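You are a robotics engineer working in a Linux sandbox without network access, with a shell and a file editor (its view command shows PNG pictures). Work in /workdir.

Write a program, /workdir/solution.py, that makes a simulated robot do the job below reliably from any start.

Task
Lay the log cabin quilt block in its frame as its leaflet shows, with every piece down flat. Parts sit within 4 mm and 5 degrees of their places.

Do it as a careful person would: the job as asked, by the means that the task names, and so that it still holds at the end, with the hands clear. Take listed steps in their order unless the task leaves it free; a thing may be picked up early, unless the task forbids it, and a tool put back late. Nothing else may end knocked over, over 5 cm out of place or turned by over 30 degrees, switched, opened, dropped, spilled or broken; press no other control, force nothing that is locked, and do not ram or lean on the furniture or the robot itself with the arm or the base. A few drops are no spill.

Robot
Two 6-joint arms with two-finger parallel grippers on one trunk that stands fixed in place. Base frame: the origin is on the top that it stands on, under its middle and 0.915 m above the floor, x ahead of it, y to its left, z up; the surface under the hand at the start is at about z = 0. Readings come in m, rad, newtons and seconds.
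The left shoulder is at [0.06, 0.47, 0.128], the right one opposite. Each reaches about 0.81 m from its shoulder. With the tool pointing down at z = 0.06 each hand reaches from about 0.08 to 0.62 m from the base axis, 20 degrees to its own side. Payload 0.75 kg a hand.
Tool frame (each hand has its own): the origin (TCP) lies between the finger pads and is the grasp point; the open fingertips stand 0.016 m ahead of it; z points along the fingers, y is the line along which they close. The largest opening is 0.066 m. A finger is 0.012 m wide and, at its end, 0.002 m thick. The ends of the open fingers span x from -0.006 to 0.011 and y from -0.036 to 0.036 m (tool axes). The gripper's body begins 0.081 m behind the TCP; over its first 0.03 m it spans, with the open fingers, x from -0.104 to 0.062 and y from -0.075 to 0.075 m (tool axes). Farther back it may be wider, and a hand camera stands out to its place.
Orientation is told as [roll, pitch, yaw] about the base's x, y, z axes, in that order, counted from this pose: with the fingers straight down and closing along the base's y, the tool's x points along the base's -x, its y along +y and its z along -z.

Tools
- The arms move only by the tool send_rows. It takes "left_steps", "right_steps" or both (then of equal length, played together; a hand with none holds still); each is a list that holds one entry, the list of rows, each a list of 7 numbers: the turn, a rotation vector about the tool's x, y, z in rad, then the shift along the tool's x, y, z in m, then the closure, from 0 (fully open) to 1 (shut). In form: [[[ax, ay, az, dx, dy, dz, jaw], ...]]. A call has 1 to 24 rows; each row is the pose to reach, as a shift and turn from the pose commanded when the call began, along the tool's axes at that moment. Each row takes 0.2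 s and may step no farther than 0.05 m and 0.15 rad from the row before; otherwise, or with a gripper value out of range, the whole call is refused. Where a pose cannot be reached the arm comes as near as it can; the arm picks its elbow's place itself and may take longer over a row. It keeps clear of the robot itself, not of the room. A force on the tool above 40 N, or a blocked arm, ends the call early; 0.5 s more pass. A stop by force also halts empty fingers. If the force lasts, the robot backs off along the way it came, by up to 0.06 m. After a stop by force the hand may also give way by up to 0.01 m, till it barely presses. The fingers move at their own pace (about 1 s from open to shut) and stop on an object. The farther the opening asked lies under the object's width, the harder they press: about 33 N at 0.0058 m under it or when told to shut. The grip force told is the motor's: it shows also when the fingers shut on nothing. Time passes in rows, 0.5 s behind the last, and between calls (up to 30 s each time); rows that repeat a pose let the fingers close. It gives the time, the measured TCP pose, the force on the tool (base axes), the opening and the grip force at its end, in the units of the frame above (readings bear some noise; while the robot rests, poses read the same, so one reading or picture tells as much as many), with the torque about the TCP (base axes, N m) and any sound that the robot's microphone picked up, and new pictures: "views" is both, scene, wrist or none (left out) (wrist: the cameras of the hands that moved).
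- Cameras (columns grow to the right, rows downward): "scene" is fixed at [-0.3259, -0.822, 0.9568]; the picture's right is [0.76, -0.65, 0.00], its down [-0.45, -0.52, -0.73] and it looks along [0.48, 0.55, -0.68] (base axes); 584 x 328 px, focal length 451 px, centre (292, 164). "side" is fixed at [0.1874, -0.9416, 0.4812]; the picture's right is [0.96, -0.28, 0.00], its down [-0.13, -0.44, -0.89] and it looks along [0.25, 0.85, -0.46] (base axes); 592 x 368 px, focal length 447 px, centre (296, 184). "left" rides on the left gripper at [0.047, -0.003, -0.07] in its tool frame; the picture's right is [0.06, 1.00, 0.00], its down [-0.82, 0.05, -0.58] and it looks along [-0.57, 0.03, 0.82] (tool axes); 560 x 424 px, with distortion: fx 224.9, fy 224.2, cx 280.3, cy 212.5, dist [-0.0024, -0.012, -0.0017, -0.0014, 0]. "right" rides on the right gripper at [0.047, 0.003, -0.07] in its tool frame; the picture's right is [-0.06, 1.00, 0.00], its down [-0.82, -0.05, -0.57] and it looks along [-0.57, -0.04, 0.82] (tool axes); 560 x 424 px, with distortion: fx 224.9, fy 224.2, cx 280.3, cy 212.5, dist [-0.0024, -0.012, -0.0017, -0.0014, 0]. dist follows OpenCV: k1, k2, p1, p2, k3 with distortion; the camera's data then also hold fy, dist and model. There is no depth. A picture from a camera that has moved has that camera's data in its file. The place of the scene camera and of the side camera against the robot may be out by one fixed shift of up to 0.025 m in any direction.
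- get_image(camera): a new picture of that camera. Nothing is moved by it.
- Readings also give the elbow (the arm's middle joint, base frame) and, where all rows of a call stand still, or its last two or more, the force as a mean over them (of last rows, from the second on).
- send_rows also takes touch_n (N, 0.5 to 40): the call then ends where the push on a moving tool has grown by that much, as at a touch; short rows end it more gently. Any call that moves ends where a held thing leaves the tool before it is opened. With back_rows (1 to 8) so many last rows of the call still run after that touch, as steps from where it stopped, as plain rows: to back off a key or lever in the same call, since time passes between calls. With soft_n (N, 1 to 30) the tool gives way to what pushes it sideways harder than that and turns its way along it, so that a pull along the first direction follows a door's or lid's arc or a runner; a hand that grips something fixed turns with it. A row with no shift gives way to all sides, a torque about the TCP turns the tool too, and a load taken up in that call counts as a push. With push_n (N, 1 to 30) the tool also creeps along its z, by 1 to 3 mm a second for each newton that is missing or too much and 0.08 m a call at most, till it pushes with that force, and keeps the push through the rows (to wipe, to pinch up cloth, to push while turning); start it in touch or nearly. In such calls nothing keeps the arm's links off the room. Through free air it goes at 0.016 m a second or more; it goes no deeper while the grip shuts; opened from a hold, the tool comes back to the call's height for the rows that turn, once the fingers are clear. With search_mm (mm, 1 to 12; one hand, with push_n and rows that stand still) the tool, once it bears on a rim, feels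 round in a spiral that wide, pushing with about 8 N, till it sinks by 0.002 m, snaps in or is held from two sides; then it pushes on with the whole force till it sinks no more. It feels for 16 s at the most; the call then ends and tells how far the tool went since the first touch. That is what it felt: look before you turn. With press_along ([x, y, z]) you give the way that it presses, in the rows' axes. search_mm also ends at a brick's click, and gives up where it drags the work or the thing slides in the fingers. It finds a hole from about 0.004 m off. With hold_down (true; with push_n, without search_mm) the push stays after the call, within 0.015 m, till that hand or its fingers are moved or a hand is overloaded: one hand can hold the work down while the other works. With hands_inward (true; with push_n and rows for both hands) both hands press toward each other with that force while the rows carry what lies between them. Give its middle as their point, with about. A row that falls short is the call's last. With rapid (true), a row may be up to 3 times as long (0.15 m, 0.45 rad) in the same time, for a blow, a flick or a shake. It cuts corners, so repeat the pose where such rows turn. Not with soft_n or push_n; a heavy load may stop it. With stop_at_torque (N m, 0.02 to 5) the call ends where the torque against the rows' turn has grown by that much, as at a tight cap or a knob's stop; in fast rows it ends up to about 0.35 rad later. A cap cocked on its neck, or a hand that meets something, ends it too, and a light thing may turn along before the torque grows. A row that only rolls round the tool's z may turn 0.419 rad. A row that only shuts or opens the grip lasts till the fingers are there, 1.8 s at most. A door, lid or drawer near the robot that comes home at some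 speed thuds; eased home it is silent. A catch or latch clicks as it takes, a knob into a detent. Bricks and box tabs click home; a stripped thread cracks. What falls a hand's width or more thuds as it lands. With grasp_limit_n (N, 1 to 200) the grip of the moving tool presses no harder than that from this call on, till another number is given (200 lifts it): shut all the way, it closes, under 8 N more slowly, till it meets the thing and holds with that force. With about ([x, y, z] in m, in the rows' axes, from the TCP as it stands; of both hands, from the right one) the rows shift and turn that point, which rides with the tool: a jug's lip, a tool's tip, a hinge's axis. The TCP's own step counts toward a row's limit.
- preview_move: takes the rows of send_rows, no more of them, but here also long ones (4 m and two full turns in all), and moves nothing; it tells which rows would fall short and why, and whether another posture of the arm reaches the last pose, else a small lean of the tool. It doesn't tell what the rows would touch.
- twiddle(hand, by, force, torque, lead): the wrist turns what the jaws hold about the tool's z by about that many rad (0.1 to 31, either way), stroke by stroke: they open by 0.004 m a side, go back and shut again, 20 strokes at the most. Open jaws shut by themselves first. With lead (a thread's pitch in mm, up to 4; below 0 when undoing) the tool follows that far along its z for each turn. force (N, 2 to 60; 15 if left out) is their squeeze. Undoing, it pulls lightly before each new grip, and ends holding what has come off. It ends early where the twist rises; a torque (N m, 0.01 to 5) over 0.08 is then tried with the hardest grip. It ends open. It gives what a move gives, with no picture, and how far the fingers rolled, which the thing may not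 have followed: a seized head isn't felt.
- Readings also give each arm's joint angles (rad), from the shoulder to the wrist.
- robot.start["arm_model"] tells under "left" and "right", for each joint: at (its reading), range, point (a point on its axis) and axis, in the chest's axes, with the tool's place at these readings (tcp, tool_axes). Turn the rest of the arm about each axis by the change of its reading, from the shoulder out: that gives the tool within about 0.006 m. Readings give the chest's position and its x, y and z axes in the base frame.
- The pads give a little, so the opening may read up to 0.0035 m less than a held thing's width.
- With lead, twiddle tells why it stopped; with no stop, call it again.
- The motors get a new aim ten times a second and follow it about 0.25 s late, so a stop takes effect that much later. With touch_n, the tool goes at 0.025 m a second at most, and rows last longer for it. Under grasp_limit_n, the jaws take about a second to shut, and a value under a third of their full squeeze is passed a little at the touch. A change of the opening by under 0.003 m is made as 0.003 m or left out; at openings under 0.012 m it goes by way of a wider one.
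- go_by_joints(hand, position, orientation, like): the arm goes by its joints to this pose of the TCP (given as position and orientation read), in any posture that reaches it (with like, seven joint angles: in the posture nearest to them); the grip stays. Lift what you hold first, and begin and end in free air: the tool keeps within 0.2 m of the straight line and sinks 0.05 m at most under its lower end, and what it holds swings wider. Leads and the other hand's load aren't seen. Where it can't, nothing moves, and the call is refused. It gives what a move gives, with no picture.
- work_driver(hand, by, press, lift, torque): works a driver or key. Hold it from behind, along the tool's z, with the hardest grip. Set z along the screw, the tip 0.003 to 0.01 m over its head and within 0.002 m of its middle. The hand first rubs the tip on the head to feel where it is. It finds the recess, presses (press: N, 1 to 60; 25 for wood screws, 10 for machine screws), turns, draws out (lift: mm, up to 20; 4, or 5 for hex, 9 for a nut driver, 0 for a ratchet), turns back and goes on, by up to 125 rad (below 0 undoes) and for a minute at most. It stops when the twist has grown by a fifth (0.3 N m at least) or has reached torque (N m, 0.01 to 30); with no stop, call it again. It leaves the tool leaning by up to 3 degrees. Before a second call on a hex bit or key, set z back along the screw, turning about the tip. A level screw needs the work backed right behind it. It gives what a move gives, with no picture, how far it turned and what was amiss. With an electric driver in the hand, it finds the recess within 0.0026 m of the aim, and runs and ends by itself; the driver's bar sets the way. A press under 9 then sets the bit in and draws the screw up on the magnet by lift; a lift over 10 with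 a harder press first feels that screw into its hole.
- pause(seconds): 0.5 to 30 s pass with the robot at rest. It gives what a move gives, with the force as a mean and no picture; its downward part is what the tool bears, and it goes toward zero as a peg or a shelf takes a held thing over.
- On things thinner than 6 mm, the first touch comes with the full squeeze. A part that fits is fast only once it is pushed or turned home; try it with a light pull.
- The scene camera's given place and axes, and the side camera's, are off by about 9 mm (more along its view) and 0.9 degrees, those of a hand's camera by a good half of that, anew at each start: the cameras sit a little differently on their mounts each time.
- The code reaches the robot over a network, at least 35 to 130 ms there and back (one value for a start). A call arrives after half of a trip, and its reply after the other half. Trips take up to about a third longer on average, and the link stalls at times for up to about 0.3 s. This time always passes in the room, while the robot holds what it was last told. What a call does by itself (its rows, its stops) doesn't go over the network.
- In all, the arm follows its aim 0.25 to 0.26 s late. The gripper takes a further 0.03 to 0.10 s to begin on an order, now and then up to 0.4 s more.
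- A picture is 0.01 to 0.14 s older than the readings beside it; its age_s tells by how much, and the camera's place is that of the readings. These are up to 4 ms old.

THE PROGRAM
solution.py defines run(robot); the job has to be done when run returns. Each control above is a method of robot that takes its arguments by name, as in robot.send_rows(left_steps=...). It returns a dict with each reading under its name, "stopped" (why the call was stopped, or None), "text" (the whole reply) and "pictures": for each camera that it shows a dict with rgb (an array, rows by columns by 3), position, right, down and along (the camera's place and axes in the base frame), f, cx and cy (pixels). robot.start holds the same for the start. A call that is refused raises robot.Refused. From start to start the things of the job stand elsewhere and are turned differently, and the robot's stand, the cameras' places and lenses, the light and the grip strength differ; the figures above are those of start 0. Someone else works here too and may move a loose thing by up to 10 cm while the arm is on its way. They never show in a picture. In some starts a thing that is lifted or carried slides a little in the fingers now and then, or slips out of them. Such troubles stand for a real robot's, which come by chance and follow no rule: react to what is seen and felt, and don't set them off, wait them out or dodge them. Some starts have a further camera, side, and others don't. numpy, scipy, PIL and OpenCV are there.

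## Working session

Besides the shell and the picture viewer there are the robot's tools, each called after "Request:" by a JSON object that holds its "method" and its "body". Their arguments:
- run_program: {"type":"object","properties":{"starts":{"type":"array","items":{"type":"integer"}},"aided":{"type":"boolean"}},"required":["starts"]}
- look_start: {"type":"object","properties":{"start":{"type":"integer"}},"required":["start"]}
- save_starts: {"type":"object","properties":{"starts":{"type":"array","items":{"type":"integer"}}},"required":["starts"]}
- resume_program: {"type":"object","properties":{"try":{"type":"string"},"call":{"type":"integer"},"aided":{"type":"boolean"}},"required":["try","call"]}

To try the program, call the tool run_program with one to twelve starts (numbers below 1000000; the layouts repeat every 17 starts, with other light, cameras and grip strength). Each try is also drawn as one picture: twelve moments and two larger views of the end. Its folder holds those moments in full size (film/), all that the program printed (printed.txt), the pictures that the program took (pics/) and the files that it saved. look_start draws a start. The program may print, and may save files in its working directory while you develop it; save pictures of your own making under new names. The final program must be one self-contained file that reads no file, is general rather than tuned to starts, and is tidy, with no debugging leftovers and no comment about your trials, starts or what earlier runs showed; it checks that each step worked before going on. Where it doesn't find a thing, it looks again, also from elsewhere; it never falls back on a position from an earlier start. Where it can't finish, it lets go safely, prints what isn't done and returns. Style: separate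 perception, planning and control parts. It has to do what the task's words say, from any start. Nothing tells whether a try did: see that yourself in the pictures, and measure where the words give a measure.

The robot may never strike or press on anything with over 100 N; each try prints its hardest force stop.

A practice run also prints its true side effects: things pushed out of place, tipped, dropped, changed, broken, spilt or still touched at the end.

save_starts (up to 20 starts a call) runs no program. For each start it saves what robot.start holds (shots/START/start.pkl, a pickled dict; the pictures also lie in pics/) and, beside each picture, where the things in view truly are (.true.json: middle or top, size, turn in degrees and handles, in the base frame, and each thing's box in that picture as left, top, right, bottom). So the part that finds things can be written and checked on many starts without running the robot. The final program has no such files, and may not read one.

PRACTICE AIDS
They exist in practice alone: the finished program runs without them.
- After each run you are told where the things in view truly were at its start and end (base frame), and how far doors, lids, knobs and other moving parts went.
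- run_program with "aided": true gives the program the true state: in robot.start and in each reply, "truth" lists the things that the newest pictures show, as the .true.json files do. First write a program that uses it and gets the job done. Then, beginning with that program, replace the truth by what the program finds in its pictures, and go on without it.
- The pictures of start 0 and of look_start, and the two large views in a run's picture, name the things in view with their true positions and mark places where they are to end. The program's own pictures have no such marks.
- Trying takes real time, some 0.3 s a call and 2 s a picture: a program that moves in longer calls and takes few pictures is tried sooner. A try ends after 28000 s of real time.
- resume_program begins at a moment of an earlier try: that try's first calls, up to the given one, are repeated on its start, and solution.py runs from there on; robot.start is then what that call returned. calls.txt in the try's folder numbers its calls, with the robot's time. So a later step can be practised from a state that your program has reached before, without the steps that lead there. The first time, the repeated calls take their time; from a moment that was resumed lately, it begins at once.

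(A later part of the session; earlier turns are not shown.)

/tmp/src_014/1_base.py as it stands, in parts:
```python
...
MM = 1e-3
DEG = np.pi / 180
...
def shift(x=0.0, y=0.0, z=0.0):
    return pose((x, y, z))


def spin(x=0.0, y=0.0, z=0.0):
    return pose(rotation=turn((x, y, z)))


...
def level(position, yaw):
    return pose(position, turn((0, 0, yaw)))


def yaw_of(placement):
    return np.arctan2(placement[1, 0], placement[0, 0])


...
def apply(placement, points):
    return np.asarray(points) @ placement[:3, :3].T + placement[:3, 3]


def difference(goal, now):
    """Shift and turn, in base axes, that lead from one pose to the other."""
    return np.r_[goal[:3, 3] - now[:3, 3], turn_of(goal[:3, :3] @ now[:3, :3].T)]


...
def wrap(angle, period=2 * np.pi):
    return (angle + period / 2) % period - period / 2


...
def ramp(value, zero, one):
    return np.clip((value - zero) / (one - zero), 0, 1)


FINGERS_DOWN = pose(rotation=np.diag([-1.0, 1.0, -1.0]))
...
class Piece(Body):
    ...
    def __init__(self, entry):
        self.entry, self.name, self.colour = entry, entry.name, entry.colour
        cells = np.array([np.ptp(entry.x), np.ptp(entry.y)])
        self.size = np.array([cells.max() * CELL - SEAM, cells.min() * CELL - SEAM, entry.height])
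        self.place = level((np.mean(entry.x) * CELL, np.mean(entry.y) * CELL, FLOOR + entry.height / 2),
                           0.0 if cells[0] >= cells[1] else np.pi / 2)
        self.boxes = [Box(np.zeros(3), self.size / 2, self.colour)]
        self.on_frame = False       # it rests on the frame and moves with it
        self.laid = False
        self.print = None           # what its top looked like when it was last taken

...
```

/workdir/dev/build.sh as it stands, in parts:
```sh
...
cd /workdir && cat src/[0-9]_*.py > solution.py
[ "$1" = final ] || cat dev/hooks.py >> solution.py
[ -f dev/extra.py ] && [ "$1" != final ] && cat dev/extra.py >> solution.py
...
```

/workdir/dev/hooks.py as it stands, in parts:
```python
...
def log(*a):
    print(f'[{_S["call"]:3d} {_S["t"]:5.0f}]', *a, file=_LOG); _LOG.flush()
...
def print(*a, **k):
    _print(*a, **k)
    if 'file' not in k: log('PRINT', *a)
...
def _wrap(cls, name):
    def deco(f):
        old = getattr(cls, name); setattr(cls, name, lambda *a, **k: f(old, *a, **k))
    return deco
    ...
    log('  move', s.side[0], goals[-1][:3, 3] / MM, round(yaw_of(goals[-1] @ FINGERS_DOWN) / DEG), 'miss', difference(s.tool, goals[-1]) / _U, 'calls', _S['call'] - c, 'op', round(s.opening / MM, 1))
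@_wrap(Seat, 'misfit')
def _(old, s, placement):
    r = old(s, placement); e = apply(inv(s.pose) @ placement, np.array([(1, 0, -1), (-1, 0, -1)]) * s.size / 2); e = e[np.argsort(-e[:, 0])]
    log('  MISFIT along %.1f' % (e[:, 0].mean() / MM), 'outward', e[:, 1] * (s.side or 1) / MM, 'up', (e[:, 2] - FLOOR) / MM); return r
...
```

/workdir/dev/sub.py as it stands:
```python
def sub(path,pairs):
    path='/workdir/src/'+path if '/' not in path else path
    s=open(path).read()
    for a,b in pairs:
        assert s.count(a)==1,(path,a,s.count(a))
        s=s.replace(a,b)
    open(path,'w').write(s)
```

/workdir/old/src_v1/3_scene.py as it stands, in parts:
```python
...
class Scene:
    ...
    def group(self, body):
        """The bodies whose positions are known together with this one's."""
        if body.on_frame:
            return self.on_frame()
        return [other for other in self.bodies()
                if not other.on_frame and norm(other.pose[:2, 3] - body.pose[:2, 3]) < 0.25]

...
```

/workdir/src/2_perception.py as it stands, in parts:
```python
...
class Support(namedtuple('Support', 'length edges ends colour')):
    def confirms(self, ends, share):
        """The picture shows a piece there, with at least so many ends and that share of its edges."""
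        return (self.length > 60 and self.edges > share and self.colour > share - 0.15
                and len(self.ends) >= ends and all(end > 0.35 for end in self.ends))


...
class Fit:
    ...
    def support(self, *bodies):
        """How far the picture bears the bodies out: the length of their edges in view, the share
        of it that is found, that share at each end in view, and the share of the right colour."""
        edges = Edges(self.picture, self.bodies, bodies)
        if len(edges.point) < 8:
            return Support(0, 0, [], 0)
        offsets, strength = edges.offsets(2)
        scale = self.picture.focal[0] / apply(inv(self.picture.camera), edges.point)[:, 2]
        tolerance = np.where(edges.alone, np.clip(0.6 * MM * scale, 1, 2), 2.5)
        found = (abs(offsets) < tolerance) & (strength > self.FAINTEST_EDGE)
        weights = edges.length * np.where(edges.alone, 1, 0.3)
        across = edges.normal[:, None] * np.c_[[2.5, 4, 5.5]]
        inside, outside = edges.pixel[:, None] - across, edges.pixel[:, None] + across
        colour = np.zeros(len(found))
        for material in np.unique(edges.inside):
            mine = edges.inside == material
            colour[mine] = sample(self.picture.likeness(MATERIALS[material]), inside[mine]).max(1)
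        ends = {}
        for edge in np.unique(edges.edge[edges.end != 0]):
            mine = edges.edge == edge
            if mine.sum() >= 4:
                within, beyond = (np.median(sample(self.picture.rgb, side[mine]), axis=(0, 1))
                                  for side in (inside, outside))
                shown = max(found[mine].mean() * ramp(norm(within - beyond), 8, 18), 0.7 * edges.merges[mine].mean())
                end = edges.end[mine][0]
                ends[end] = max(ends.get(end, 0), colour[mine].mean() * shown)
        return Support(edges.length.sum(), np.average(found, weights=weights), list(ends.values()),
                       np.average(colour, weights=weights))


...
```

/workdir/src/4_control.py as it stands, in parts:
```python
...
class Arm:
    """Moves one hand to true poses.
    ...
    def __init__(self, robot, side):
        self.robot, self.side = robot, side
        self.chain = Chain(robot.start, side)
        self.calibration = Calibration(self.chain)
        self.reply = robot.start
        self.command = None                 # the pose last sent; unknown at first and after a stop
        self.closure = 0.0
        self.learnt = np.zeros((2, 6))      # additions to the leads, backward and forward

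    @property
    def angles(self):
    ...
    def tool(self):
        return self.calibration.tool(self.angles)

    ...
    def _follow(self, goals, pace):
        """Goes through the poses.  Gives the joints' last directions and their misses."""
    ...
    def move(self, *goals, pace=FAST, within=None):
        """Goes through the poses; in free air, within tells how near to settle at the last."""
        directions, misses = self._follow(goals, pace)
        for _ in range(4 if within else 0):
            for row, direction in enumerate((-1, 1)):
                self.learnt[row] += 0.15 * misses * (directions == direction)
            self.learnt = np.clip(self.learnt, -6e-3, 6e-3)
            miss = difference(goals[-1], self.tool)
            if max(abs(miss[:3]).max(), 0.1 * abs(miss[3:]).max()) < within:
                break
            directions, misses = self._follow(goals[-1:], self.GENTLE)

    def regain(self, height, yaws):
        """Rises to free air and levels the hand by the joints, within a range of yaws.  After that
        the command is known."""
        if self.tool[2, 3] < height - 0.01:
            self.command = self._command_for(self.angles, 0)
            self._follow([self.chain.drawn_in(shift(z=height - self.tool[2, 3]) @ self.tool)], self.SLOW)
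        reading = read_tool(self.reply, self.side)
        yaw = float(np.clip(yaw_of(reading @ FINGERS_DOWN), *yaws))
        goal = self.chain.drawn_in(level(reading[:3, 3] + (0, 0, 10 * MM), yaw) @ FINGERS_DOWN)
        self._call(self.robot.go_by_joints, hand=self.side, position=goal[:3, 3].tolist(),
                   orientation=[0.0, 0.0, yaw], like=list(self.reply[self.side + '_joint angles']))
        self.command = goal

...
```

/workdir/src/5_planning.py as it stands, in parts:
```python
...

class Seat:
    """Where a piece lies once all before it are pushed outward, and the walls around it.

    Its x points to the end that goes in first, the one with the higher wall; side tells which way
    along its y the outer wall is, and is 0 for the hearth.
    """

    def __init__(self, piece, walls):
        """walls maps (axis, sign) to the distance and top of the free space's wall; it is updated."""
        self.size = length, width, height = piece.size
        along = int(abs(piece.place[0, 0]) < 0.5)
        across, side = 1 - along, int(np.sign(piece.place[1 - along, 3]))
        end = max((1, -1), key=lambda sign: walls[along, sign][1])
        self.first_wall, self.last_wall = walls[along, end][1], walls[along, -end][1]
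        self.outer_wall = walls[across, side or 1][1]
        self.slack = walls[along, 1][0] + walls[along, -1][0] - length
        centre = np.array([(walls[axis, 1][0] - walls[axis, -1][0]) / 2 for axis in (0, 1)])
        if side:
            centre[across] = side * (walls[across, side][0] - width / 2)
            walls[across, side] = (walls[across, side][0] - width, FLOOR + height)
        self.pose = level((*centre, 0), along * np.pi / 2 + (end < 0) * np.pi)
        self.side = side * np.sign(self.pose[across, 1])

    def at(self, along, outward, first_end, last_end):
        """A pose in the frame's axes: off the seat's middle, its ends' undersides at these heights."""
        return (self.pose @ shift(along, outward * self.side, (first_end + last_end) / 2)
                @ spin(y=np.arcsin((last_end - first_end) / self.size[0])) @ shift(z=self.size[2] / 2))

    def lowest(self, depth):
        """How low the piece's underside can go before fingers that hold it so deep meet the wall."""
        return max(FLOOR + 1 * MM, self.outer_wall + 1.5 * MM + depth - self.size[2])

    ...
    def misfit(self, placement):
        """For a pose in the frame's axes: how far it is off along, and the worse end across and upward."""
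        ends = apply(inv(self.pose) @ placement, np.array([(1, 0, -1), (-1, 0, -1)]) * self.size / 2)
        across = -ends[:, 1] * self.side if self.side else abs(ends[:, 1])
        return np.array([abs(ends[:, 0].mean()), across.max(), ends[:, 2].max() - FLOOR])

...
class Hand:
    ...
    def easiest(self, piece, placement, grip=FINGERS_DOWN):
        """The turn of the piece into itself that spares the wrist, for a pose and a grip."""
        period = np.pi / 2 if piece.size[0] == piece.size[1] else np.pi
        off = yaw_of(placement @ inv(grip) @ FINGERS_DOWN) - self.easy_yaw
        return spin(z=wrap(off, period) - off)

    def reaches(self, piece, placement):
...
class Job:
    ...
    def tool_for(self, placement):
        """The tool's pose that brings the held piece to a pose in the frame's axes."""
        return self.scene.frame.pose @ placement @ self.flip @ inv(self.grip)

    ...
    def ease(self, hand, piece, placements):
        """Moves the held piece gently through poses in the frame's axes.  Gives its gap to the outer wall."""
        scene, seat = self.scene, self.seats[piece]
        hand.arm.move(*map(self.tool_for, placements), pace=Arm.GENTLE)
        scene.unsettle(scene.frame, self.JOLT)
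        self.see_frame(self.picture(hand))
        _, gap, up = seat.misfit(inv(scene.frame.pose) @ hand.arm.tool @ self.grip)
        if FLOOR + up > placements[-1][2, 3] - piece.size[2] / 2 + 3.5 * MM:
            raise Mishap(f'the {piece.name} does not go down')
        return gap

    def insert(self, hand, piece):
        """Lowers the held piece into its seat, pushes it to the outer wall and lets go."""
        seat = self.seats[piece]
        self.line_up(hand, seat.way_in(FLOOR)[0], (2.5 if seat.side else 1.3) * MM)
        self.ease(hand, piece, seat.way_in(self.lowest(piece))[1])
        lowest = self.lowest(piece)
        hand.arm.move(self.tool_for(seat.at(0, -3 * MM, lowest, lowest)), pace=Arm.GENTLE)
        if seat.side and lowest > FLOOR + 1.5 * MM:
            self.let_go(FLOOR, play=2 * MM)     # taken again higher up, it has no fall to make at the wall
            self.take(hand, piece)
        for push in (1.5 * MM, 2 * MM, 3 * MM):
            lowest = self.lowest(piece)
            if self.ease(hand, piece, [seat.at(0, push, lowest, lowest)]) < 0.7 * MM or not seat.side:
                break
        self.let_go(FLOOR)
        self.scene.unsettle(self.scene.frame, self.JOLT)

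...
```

View /workdir/runs/015_start9/film.png

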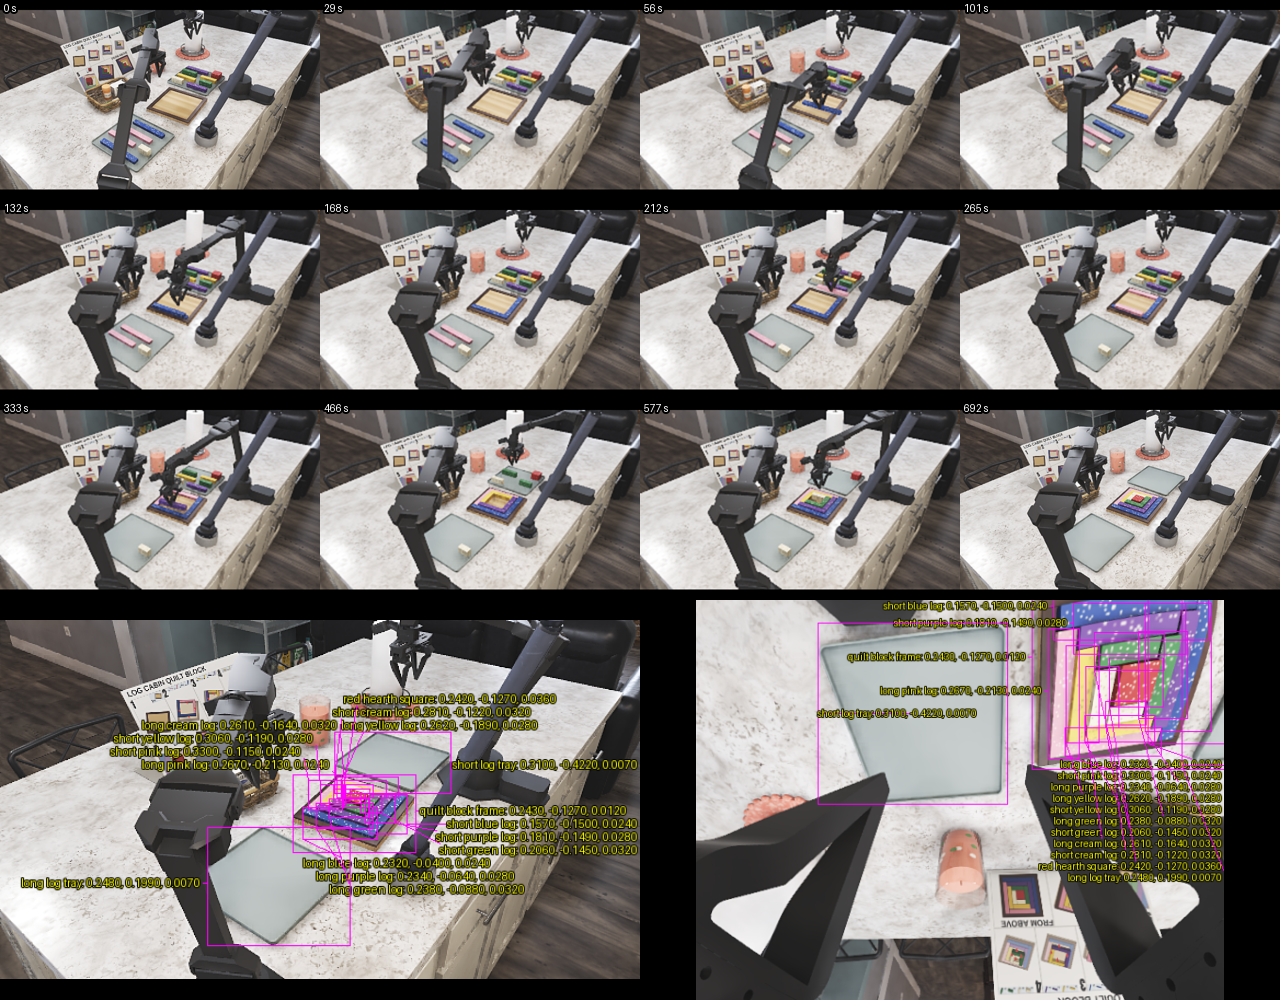

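```bash
cd /workdir && grep -B5 -A6 "REPLY" runs/015_start7/log.txt | cut -c1-210; echo; sed -n '/INSERT left short blue/,/INSERT right short blue/p' runs/015_start8/log.txt | grep -v "follow frame" | cut -c1-170
```

```text
[ 22    45]   move l [282.2 326.5  44.2] -3 miss [-1.6 -0.7 -1.1  0.2  0.1  0.1] calls 1 op 41.0
[ 23    45]   follow long blue log True L575 e0.99 c0.99 ends[1.0] rel [-0.4  2.4 -1.4  0.1 -0.1 -0.1] chi 1.5 at [283.7 325.1  11.5] -4.6
[ 25    49]   move l [283.7 325.1  26. ] -5 miss [ 0.9 -0.2  0.4  0.1 -0.1 -0.1] calls 2 op 41.0
[ 27    53]   move l [284.5 324.8  84.6] -5 miss [-0.8 -0.1 -0.7 -0.1  0.1 -0. ] calls 1 op 23.5
[ 27    53] INSERT left long blue log
[ 28    56] REPLY stopped in row 7 (left hand): the held thing left the tool; the commanded pose is now the measured one ['t: 55.5', "left joints allow a turn about the tool's z of: [3.84, -2.094]", 'stopped in
[ 28    56] PRINT Mishap: the left arm stopped: stopped in row 7 (left hand): the held thing left the tool; the commanded pose is now the measured one.
[ 30    59]   move l [196.5 211.3 180. ] 0 miss [ 0.2 -0.7 -1.5  0.4 -0.  -0.2] calls 1 op 66.0
[ 31    59]   find_piece long blue log True (array([265.9, 310.9,  12.6]), np.float64(-4.5), np.float64(0.0), np.False_)
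[ 31    59] PICK left long blue log
[ 32    64]   move l [191.4 316.8  88. ] -4 miss [ 0.2  0.4  0.6 -0.  -0.1 -0.1] calls 1 op 41.0
[ 33    64]   follow long blue log True L520 e0.95 c0.99 ends[1.0, 1.0] rel [0.1 1.4 1.3 0.  0.  0.1] chi 0.4 at [265.8 309.8  11.6] -4.5

[ 49    84] INSERT left short blue log
[ 50    89]   move l [160.  -25.   84.6] -94 miss [-0.5  0.4  0.5  0.2  0.1  0.1] calls 1 op 23.4
[ 51    89]   held [0.98]  [-0.4  0.   8.8 -0.   0.1  0.1] 
[ 54    95]   move l [154.7 -86.5  58.2] -94 miss [-0.1  0.1 -0.1 -0.  -0.   0.1] calls 3 op 23.4
[ 55    95]   held [0.98]  [-0.4  0.   8.8  0.   0.1  0.1] 
[ 56    99]   move l [155.5 -80.9  40.5] -94 miss [-0.9 -0.6 -2.2 -0.1 -0.1 -0.1] calls 1 op 23.4
[ 57    99]   held [0.98]  [-0.4  0.   8.8 -0.1  0.2  0. ] 
[ 57    99]   MISFIT along 1.0 outward [-2.9 -2.6] up [0.2 0.2]
[ 58   101]   move l [154.7 -82.6  40.5] -94 miss [-0.3 -0.8 -3.   0.1  0.  -0.1] calls 1 op 23.4
[ 58   101] LET_GO
[ 61   105]   move l [150.4 -80.6  40.5] -94 miss [ 2.4  1.2 -2.2  0.3 -0.1  0. ] calls 1 op 23.4
[ 62   105]   held [0.98]  [ 0.9  0.   8.5 -0.1 -0.  -0.2] 
[ 62   105]   MISFIT along 1.1 outward [-1.5 -2. ] up [ 0.5 -0.9]
[ 63   107]   move l [149.  -80.   40.5] -94 miss [ 3.8  0.7 -2.5  0.  -0.2  0.2] calls 1 op 23.4
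[ 64   107]   held [0.98]  [ 0.9  0.   8.5 -0.1 -0.  -0.2] 
[ 64   107]   MISFIT along 1.2 outward [-1.5 -2. ] up [-0.4 -0.7]
[ 65   109]   move l [148.  -80.1  40.5] -94 miss [ 4.8  0.6 -1.9  0.1 -0.3  0.3] calls 1 op 23.4
[ 66   109]   held [0.98]  [ 0.9  0.   8.5 -0.1 -0.  -0.2] 
[ 66   109]   MISFIT along 0.7 outward [-1.3 -2.3] up [ 0.2 -0.2]
[ 66   109] LET_GO
[ 67   110] CHECK left short blue log
[ 68   113]   move l [157.3 -18.3  97. ] -94 miss [ 0.3 -1.4 -2.5 -0.1 -0.   0. ] calls 1 op 36.4
[ 69   113]   print short blue log [0.99] [ 0.4  0.8 -1.2 -0.1  0.1  0.2]
[ 69   113]   MISFIT along 0.3 outward [-1.6 -3. ] up [-1.1 -1.4]
[ 69   113] PRINT Mishap: the short blue log does not sit well.
[ 69   113]   MISFIT along 0.3 outward [-1.6 -3. ] up [-1.1 -1.4]
[ 69   113] PICK right short blue log
[ 70   118]   move l [200. 220. 300.] 0 miss [ 1.3 -1.3 -0.9 -0.1  0.1  0. ] calls 1 op 36.4
[ 71   123]   move r [ 147.3 -142.7   95.8] 86 miss [ 0.6  0.5 -0.2 -0.1 -0.2 -0. ] calls 1 op 40.5
[ 72   123]   print short blue log [0.96] [-1.4 -0.5  0.   0.1  0.1 -0.2]
[ 73   126]   move r [151.  -79.3  55.8] 86 miss [-1.6 -0.9 -1.1 -0.2 -0.2  0. ] calls 1 op 40.5
[ 74   126]   print short blue log [0.97] [ 0.6  0.1  0.5 -0.2 -0.1  0. ]
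[ 76   130]   move r [151.2 -79.8  40.3] 86 miss [-0.5 -0.3 -0.  -0.2 -0.1  0.3] calls 2 op 40.5
[ 78   133] REPLY stopped in row 8 (right hand): the held thing left the tool; the commanded pose is now the measured one ['t: 133.1', "right joints allow a turn about th
[ 78   133] PRINT Mishap: the right arm stopped: stopped in row 8 (right hand): the held thing left the tool; the commanded pose is now the measured one.
[ 80   139]   move r [101.2 -83.9 180. ] 0 miss [-0.3 -1.4 -0.6 -0.1  0.   0.2] calls 1 op 66.1
[ 81   139]   find_piece short blue log True (array([155.1, -80.8,  21.6]), np.float64(87.1), np.float64(0.0), np.True_)
[ 81   139]   MISFIT along -0.1 outward [-4.3 -9.4] up [-1.9 -1.9]
[ 81   139] PICK right short blue log
[ 82   146]   move r [ 152.  -143.    95.1] 87 miss [ 0.6  0.8  1.2  0.3 -0.1 -0.1] calls 1 op 41.0
[ 83   146]   follow short blue log True L452 e1.00 c0.98 ends[0.7, 0.88] rel [-0.5  0.1 -0.5 -0.  -0.  -0.1] chi 0.2 at [155.1 -80.3  22.1] 87.2
[ 84   149]   move r [155.1 -80.3  55.6] 87 miss [ 0.5 -0.9 -1.4 -0.1 -0.1 -0. ] calls 1 op 41.0
[ 85   149]   follow short blue log True L557 e1.00 c1.00 ends[0.7] rel [ 0.1  0.2 -0.3 -0.  -0.   0. ] chi 0.4 at [155.2 -80.3  22.4] 87.2
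[ 86   151]   move r [155.2 -80.3  39.9] 87 miss [-0.1  0.1 -0.2 -0.   0.   0. ] calls 1 op 41.0
[ 88   155]   move r [155.2 -80.3  86.9] 87 miss [-0.  -0.6 -0.6 -0.1  0.1  0.1] calls 1 op 23.4
[ 88   155] INSERT right short blue log
```

```bash
cd /workdir && cat > dev/e14.py <<'E'
import re,sys,glob,numpy as np
np.set_printoptions(suppress=True,linewidth=200,precision=1)
for run in sys.argv[1:]:
  for f in sorted(glob.glob(f'/workdir/runs/{run}*/log.txt')):
    txt=open(f).read(); rows={'l':[],'r':[]}
    for m in re.finditer(r'INSERT (\w)\w+ ([\w ]+)\n(.*?)CHECK',txt,re.S):
        body=m.group(3)
        if 'PRINT' in body: continue
        mv=re.findall(r'move \w \[(.*?)\] (-?\d+) miss \[(.*?)\] calls (\d)',body)
        z=[float(x[2].split()[2]) for x in mv if float(x[0].split()[2])<float(mv[0][0].split()[2])-30]
        rows[m.group(1)].append(z)
    print(f.split('/')[-2],'L',rows['l'],'R',[(min(z),max(z)) for z in rows['r'] if z])
E
python3 dev/e14.py 015
```

```text
015_start1 L [[-0.6, -2.6, -2.8, -1.6]] R [(-0.7, 0.0), (-0.1, 0.6), (-0.4, 0.2), (-0.2, 0.1), (-1.3, -0.4), (-0.9, 0.1), (-1.1, -0.4), (0.3, 0.4), (-0.7, 0.6), (-0.6, -0.1), (0.2, 0.9), (-0.6, -0.4)]
015_start3 L [[-1.6, -2.0, -1.3, -1.4]] R [(-1.5, -0.5), (-1.2, -0.3), (-1.2, 0.3), (-0.8, 0.0), (-0.8, -0.3), (-0.4, 0.1), (0.1, 0.7), (-0.7, -0.3), (-1.0, -0.5)]
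015_start6 L [[-0.4, -0.8, -1.7, -1.4]] R [(-0.6, 0.1), (-0.0, 0.8), (-1.1, -0.3), (-2.3, -0.2), (-1.2, 0.1), (-1.8, -0.5), (-1.3, -0.4), (-1.5, -0.1), (0.1, 0.9), (-0.1, 0.4), (-0.4, 0.3), (0.4, 0.5), (-1.1, 0.1), (-0.3, 0.8), (-1.6, 0.7), (-0.7, 0.1)]
015_start7 L [[0.1, 2.8, -1.0]] R [(-0.2, 1.1), (-0.6, -0.1), (-1.1, 0.7), (-0.3, 0.3), (-0.1, 0.7), (-0.7, -0.5), (-1.5, -0.4), (-0.6, -0.5)]
015_start8 L [[-0.3, -3.2, -2.9, -1.8, -1.7], [-2.2, -3.0, -2.2, -2.5, -1.9]] R [(-0.3, -0.0), (-0.4, 1.3), (-0.8, 0.8), (-1.2, 0.8), (-0.5, 0.1), (-0.5, -0.1), (-0.4, 0.2), (-1.1, -0.6), (-0.1, 0.1), (-0.7, 0.1), (-1.5, -0.3), (-0.6, 0.5), (-0.3, 1.1), (-0.6, -0.3), (0.6, 0.8), (-0.5, -0.4)]
015_start9 L [[-0.3, -1.0, -1.7, -1.6]] R [(-0.6, 0.1), (-0.5, 0.6), (-1.2, 0.4), (-1.3, 0.2), (-1.4, 0.7), (-0.3, 1.1), (-1.0, -0.1), (-1.0, -0.0), (-0.9, 0.2), (-0.9, -0.5), (-0.6, -0.2), (-0.4, -0.4)]
```

```bash
cd /workdir && python3 - <<'E'
exec(open('/workdir/dev/sub.py').read())
sub('1_base.py',[
("""        self.place = level(""","""        self.period = np.pi / 2 if cells[0] == cells[1] else np.pi      # this turn leaves it as it was
        self.place = level("""),
])
sub('2_perception.py',[
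("""                and len(self.ends) >= ends and all(end > 0.35 for end in self.ends))""",
 """                and sum(end > 0.35 for end in self.ends) >= ends and min(self.ends) > 0.12)"""),
("""                shown = max(found[mine].mean() * ramp(norm(within - beyond), 8, 18), 0.7 * edges.merges[mine].mean())
                end = edges.end[mine][0]
                ends[end] = max(ends.get(end, 0), colour[mine].mean() * shown)
""","""                shown = max(found[mine].mean() * ramp(norm(within - beyond), 8, 18), 0.7 * edges.merges[mine].mean())
                end = edges.end[mine][0]
                ends[end] = max(ends.get(end, 0), colour[mine].mean() * max(shown, 0.25))
"""),
])
sub('4_control.py',[
("""        self.learnt = np.zeros((2, 6))      # additions to the leads, backward and forward
""","""        self.learnt = np.zeros((2, 6))      # additions to the leads, backward and forward
        self.sag = 0.0                      # how far under its goal the last creeping move ended
"""),
("""        directions, misses = self._follow(goals, pace)
        for _""","""        self.sag = 0.0
        directions, misses = self._follow(goals, pace)
        for _"""),
("""    def regain(self""","""    def creep(self, *goals):
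        \"\"\"Goes gently through poses at which the hand may touch things, making up for its sag.\"\"\"
        goals = shift(z=self.sag) @ goals
        self._follow(goals, self.GENTLE)
        self.sag = np.clip(goals[-1, 2, 3] - self.tool[2, 3], 0, 3 * MM)

    def regain(self"""),
])
sub('5_planning.py',[
("        self.size = length, width, height = piece.size\n","        self.size = length, width, height = piece.size\n        self.period = piece.period\n"),
("self.outer_wall + 1.5 * MM + depth","self.outer_wall + 2.2 * MM + depth"),
("""        ends = apply(inv(self.pose) @ placement, np.array([(1, 0, -1), (-1, 0, -1)]) * self.size / 2)
""","""        placement = inv(self.pose) @ placement
        ends = apply(placement @ flip_toward(0, yaw_of(placement), self.period),
                     np.array([(1, 0, -1), (-1, 0, -1)]) * self.size / 2)
"""),
("""class Seat:""","""def flip_toward(aim, yaw, period):
    \"\"\"The turn by whole periods that brings the yaw nearest to the aim.\"\"\"
    return spin(z=period * np.round((aim - yaw) / period))


class Seat:"""),
("""        period = np.pi / 2 if piece.size[0] == piece.size[1] else np.pi
        off = yaw_of(placement @ inv(grip) @ FINGERS_DOWN) - self.easy_yaw
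        return spin(z=wrap(off, period) - off)
""","""        return flip_toward(self.easy_yaw, yaw_of(placement @ inv(grip) @ FINGERS_DOWN), piece.period)
"""),
("hand.arm.move(*map(self.tool_for, placements), pace=Arm.GENTLE)","hand.arm.creep(*map(self.tool_for, placements))"),
("hand.arm.move(self.tool_for(seat.at(0, -3 * MM, lowest, lowest)), pace=Arm.GENTLE)","hand.arm.creep(self.tool_for(seat.at(0, -3 * MM, lowest, lowest)))"),
])
sub('dev/hooks.py',[
("""@_wrap(Seat, 'misfit')""","""@_wrap(Arm, 'creep')
def _(old, s, *goals):
    old(s, *goals)
    log('  move', s.side[0], goals[-1][:3, 3] / MM, round(yaw_of(goals[-1] @ FINGERS_DOWN) / DEG), 'miss', difference(s.tool, goals[-1]) / _U, 'calls 1 sag', round(s.sag / MM, 1))
@_wrap(Seat, 'misfit')"""),
("e = apply(inv(s.pose) @ placement, np","q = inv(s.pose) @ placement; e = apply(q @ flip_toward(0, yaw_of(q), s.period), np"),
])
E
dev/build.sh; cat /tmp/a.txt /tmp/b.txt; python3 - <<'E'
import json,glob
f=glob.glob('/workdir/shots/0/pics/*scene*.true.json')[0]; d=json.load(open(f)); print(json.dumps(d)[:900])
E
```

```text
1776 solution.py
{"time_s": 0.0, "things": [{"name": "quilt block frame", "centre": [0.255, -0.1, 0.012], "size": [0.236, 0.236, 0.023], "yaw": -1.0, "tilt": 0, "foot_top_z": [0.0, 0.023], "box": [225, 139, 313, 224]}, {"name": "long blue log", "centre": [0.259, 0.295, 0.013], "size": [0.2, 0.024, 0.015], "yaw": 1.0, "tilt": 0, "foot_top_z": [0.005, 0.02], "box": [182, 102, 234, 133]}, {"name": "short blue log", "centre": [0.251, 0.114, 0.013], "size": [0.174, 0.024, 0.015], "yaw": 1.0, "tilt": 0, "foot_top_z": [0.005, 0.02], "box": [213, 128, 261, 159]}, {"name": "long pink log", "centre": [0.272, 0.175, 0.013], "size": [0.174, 0.024, 0.015], "yaw": 1.0, "tilt": 0, "foot_top_z": [0.005, 0.02], "box":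 [208, 118, 255, 147]}, {"name": "short pink log", "centre": [0.3, 0.235, 0.013], "size": [0.15, 0.024, 0.015], "yaw": 1.0, "tilt": 0, "foot_top_z": [0.005, 0.02], "box": [208, 108, 248, 132]}, {"name": "lon
```

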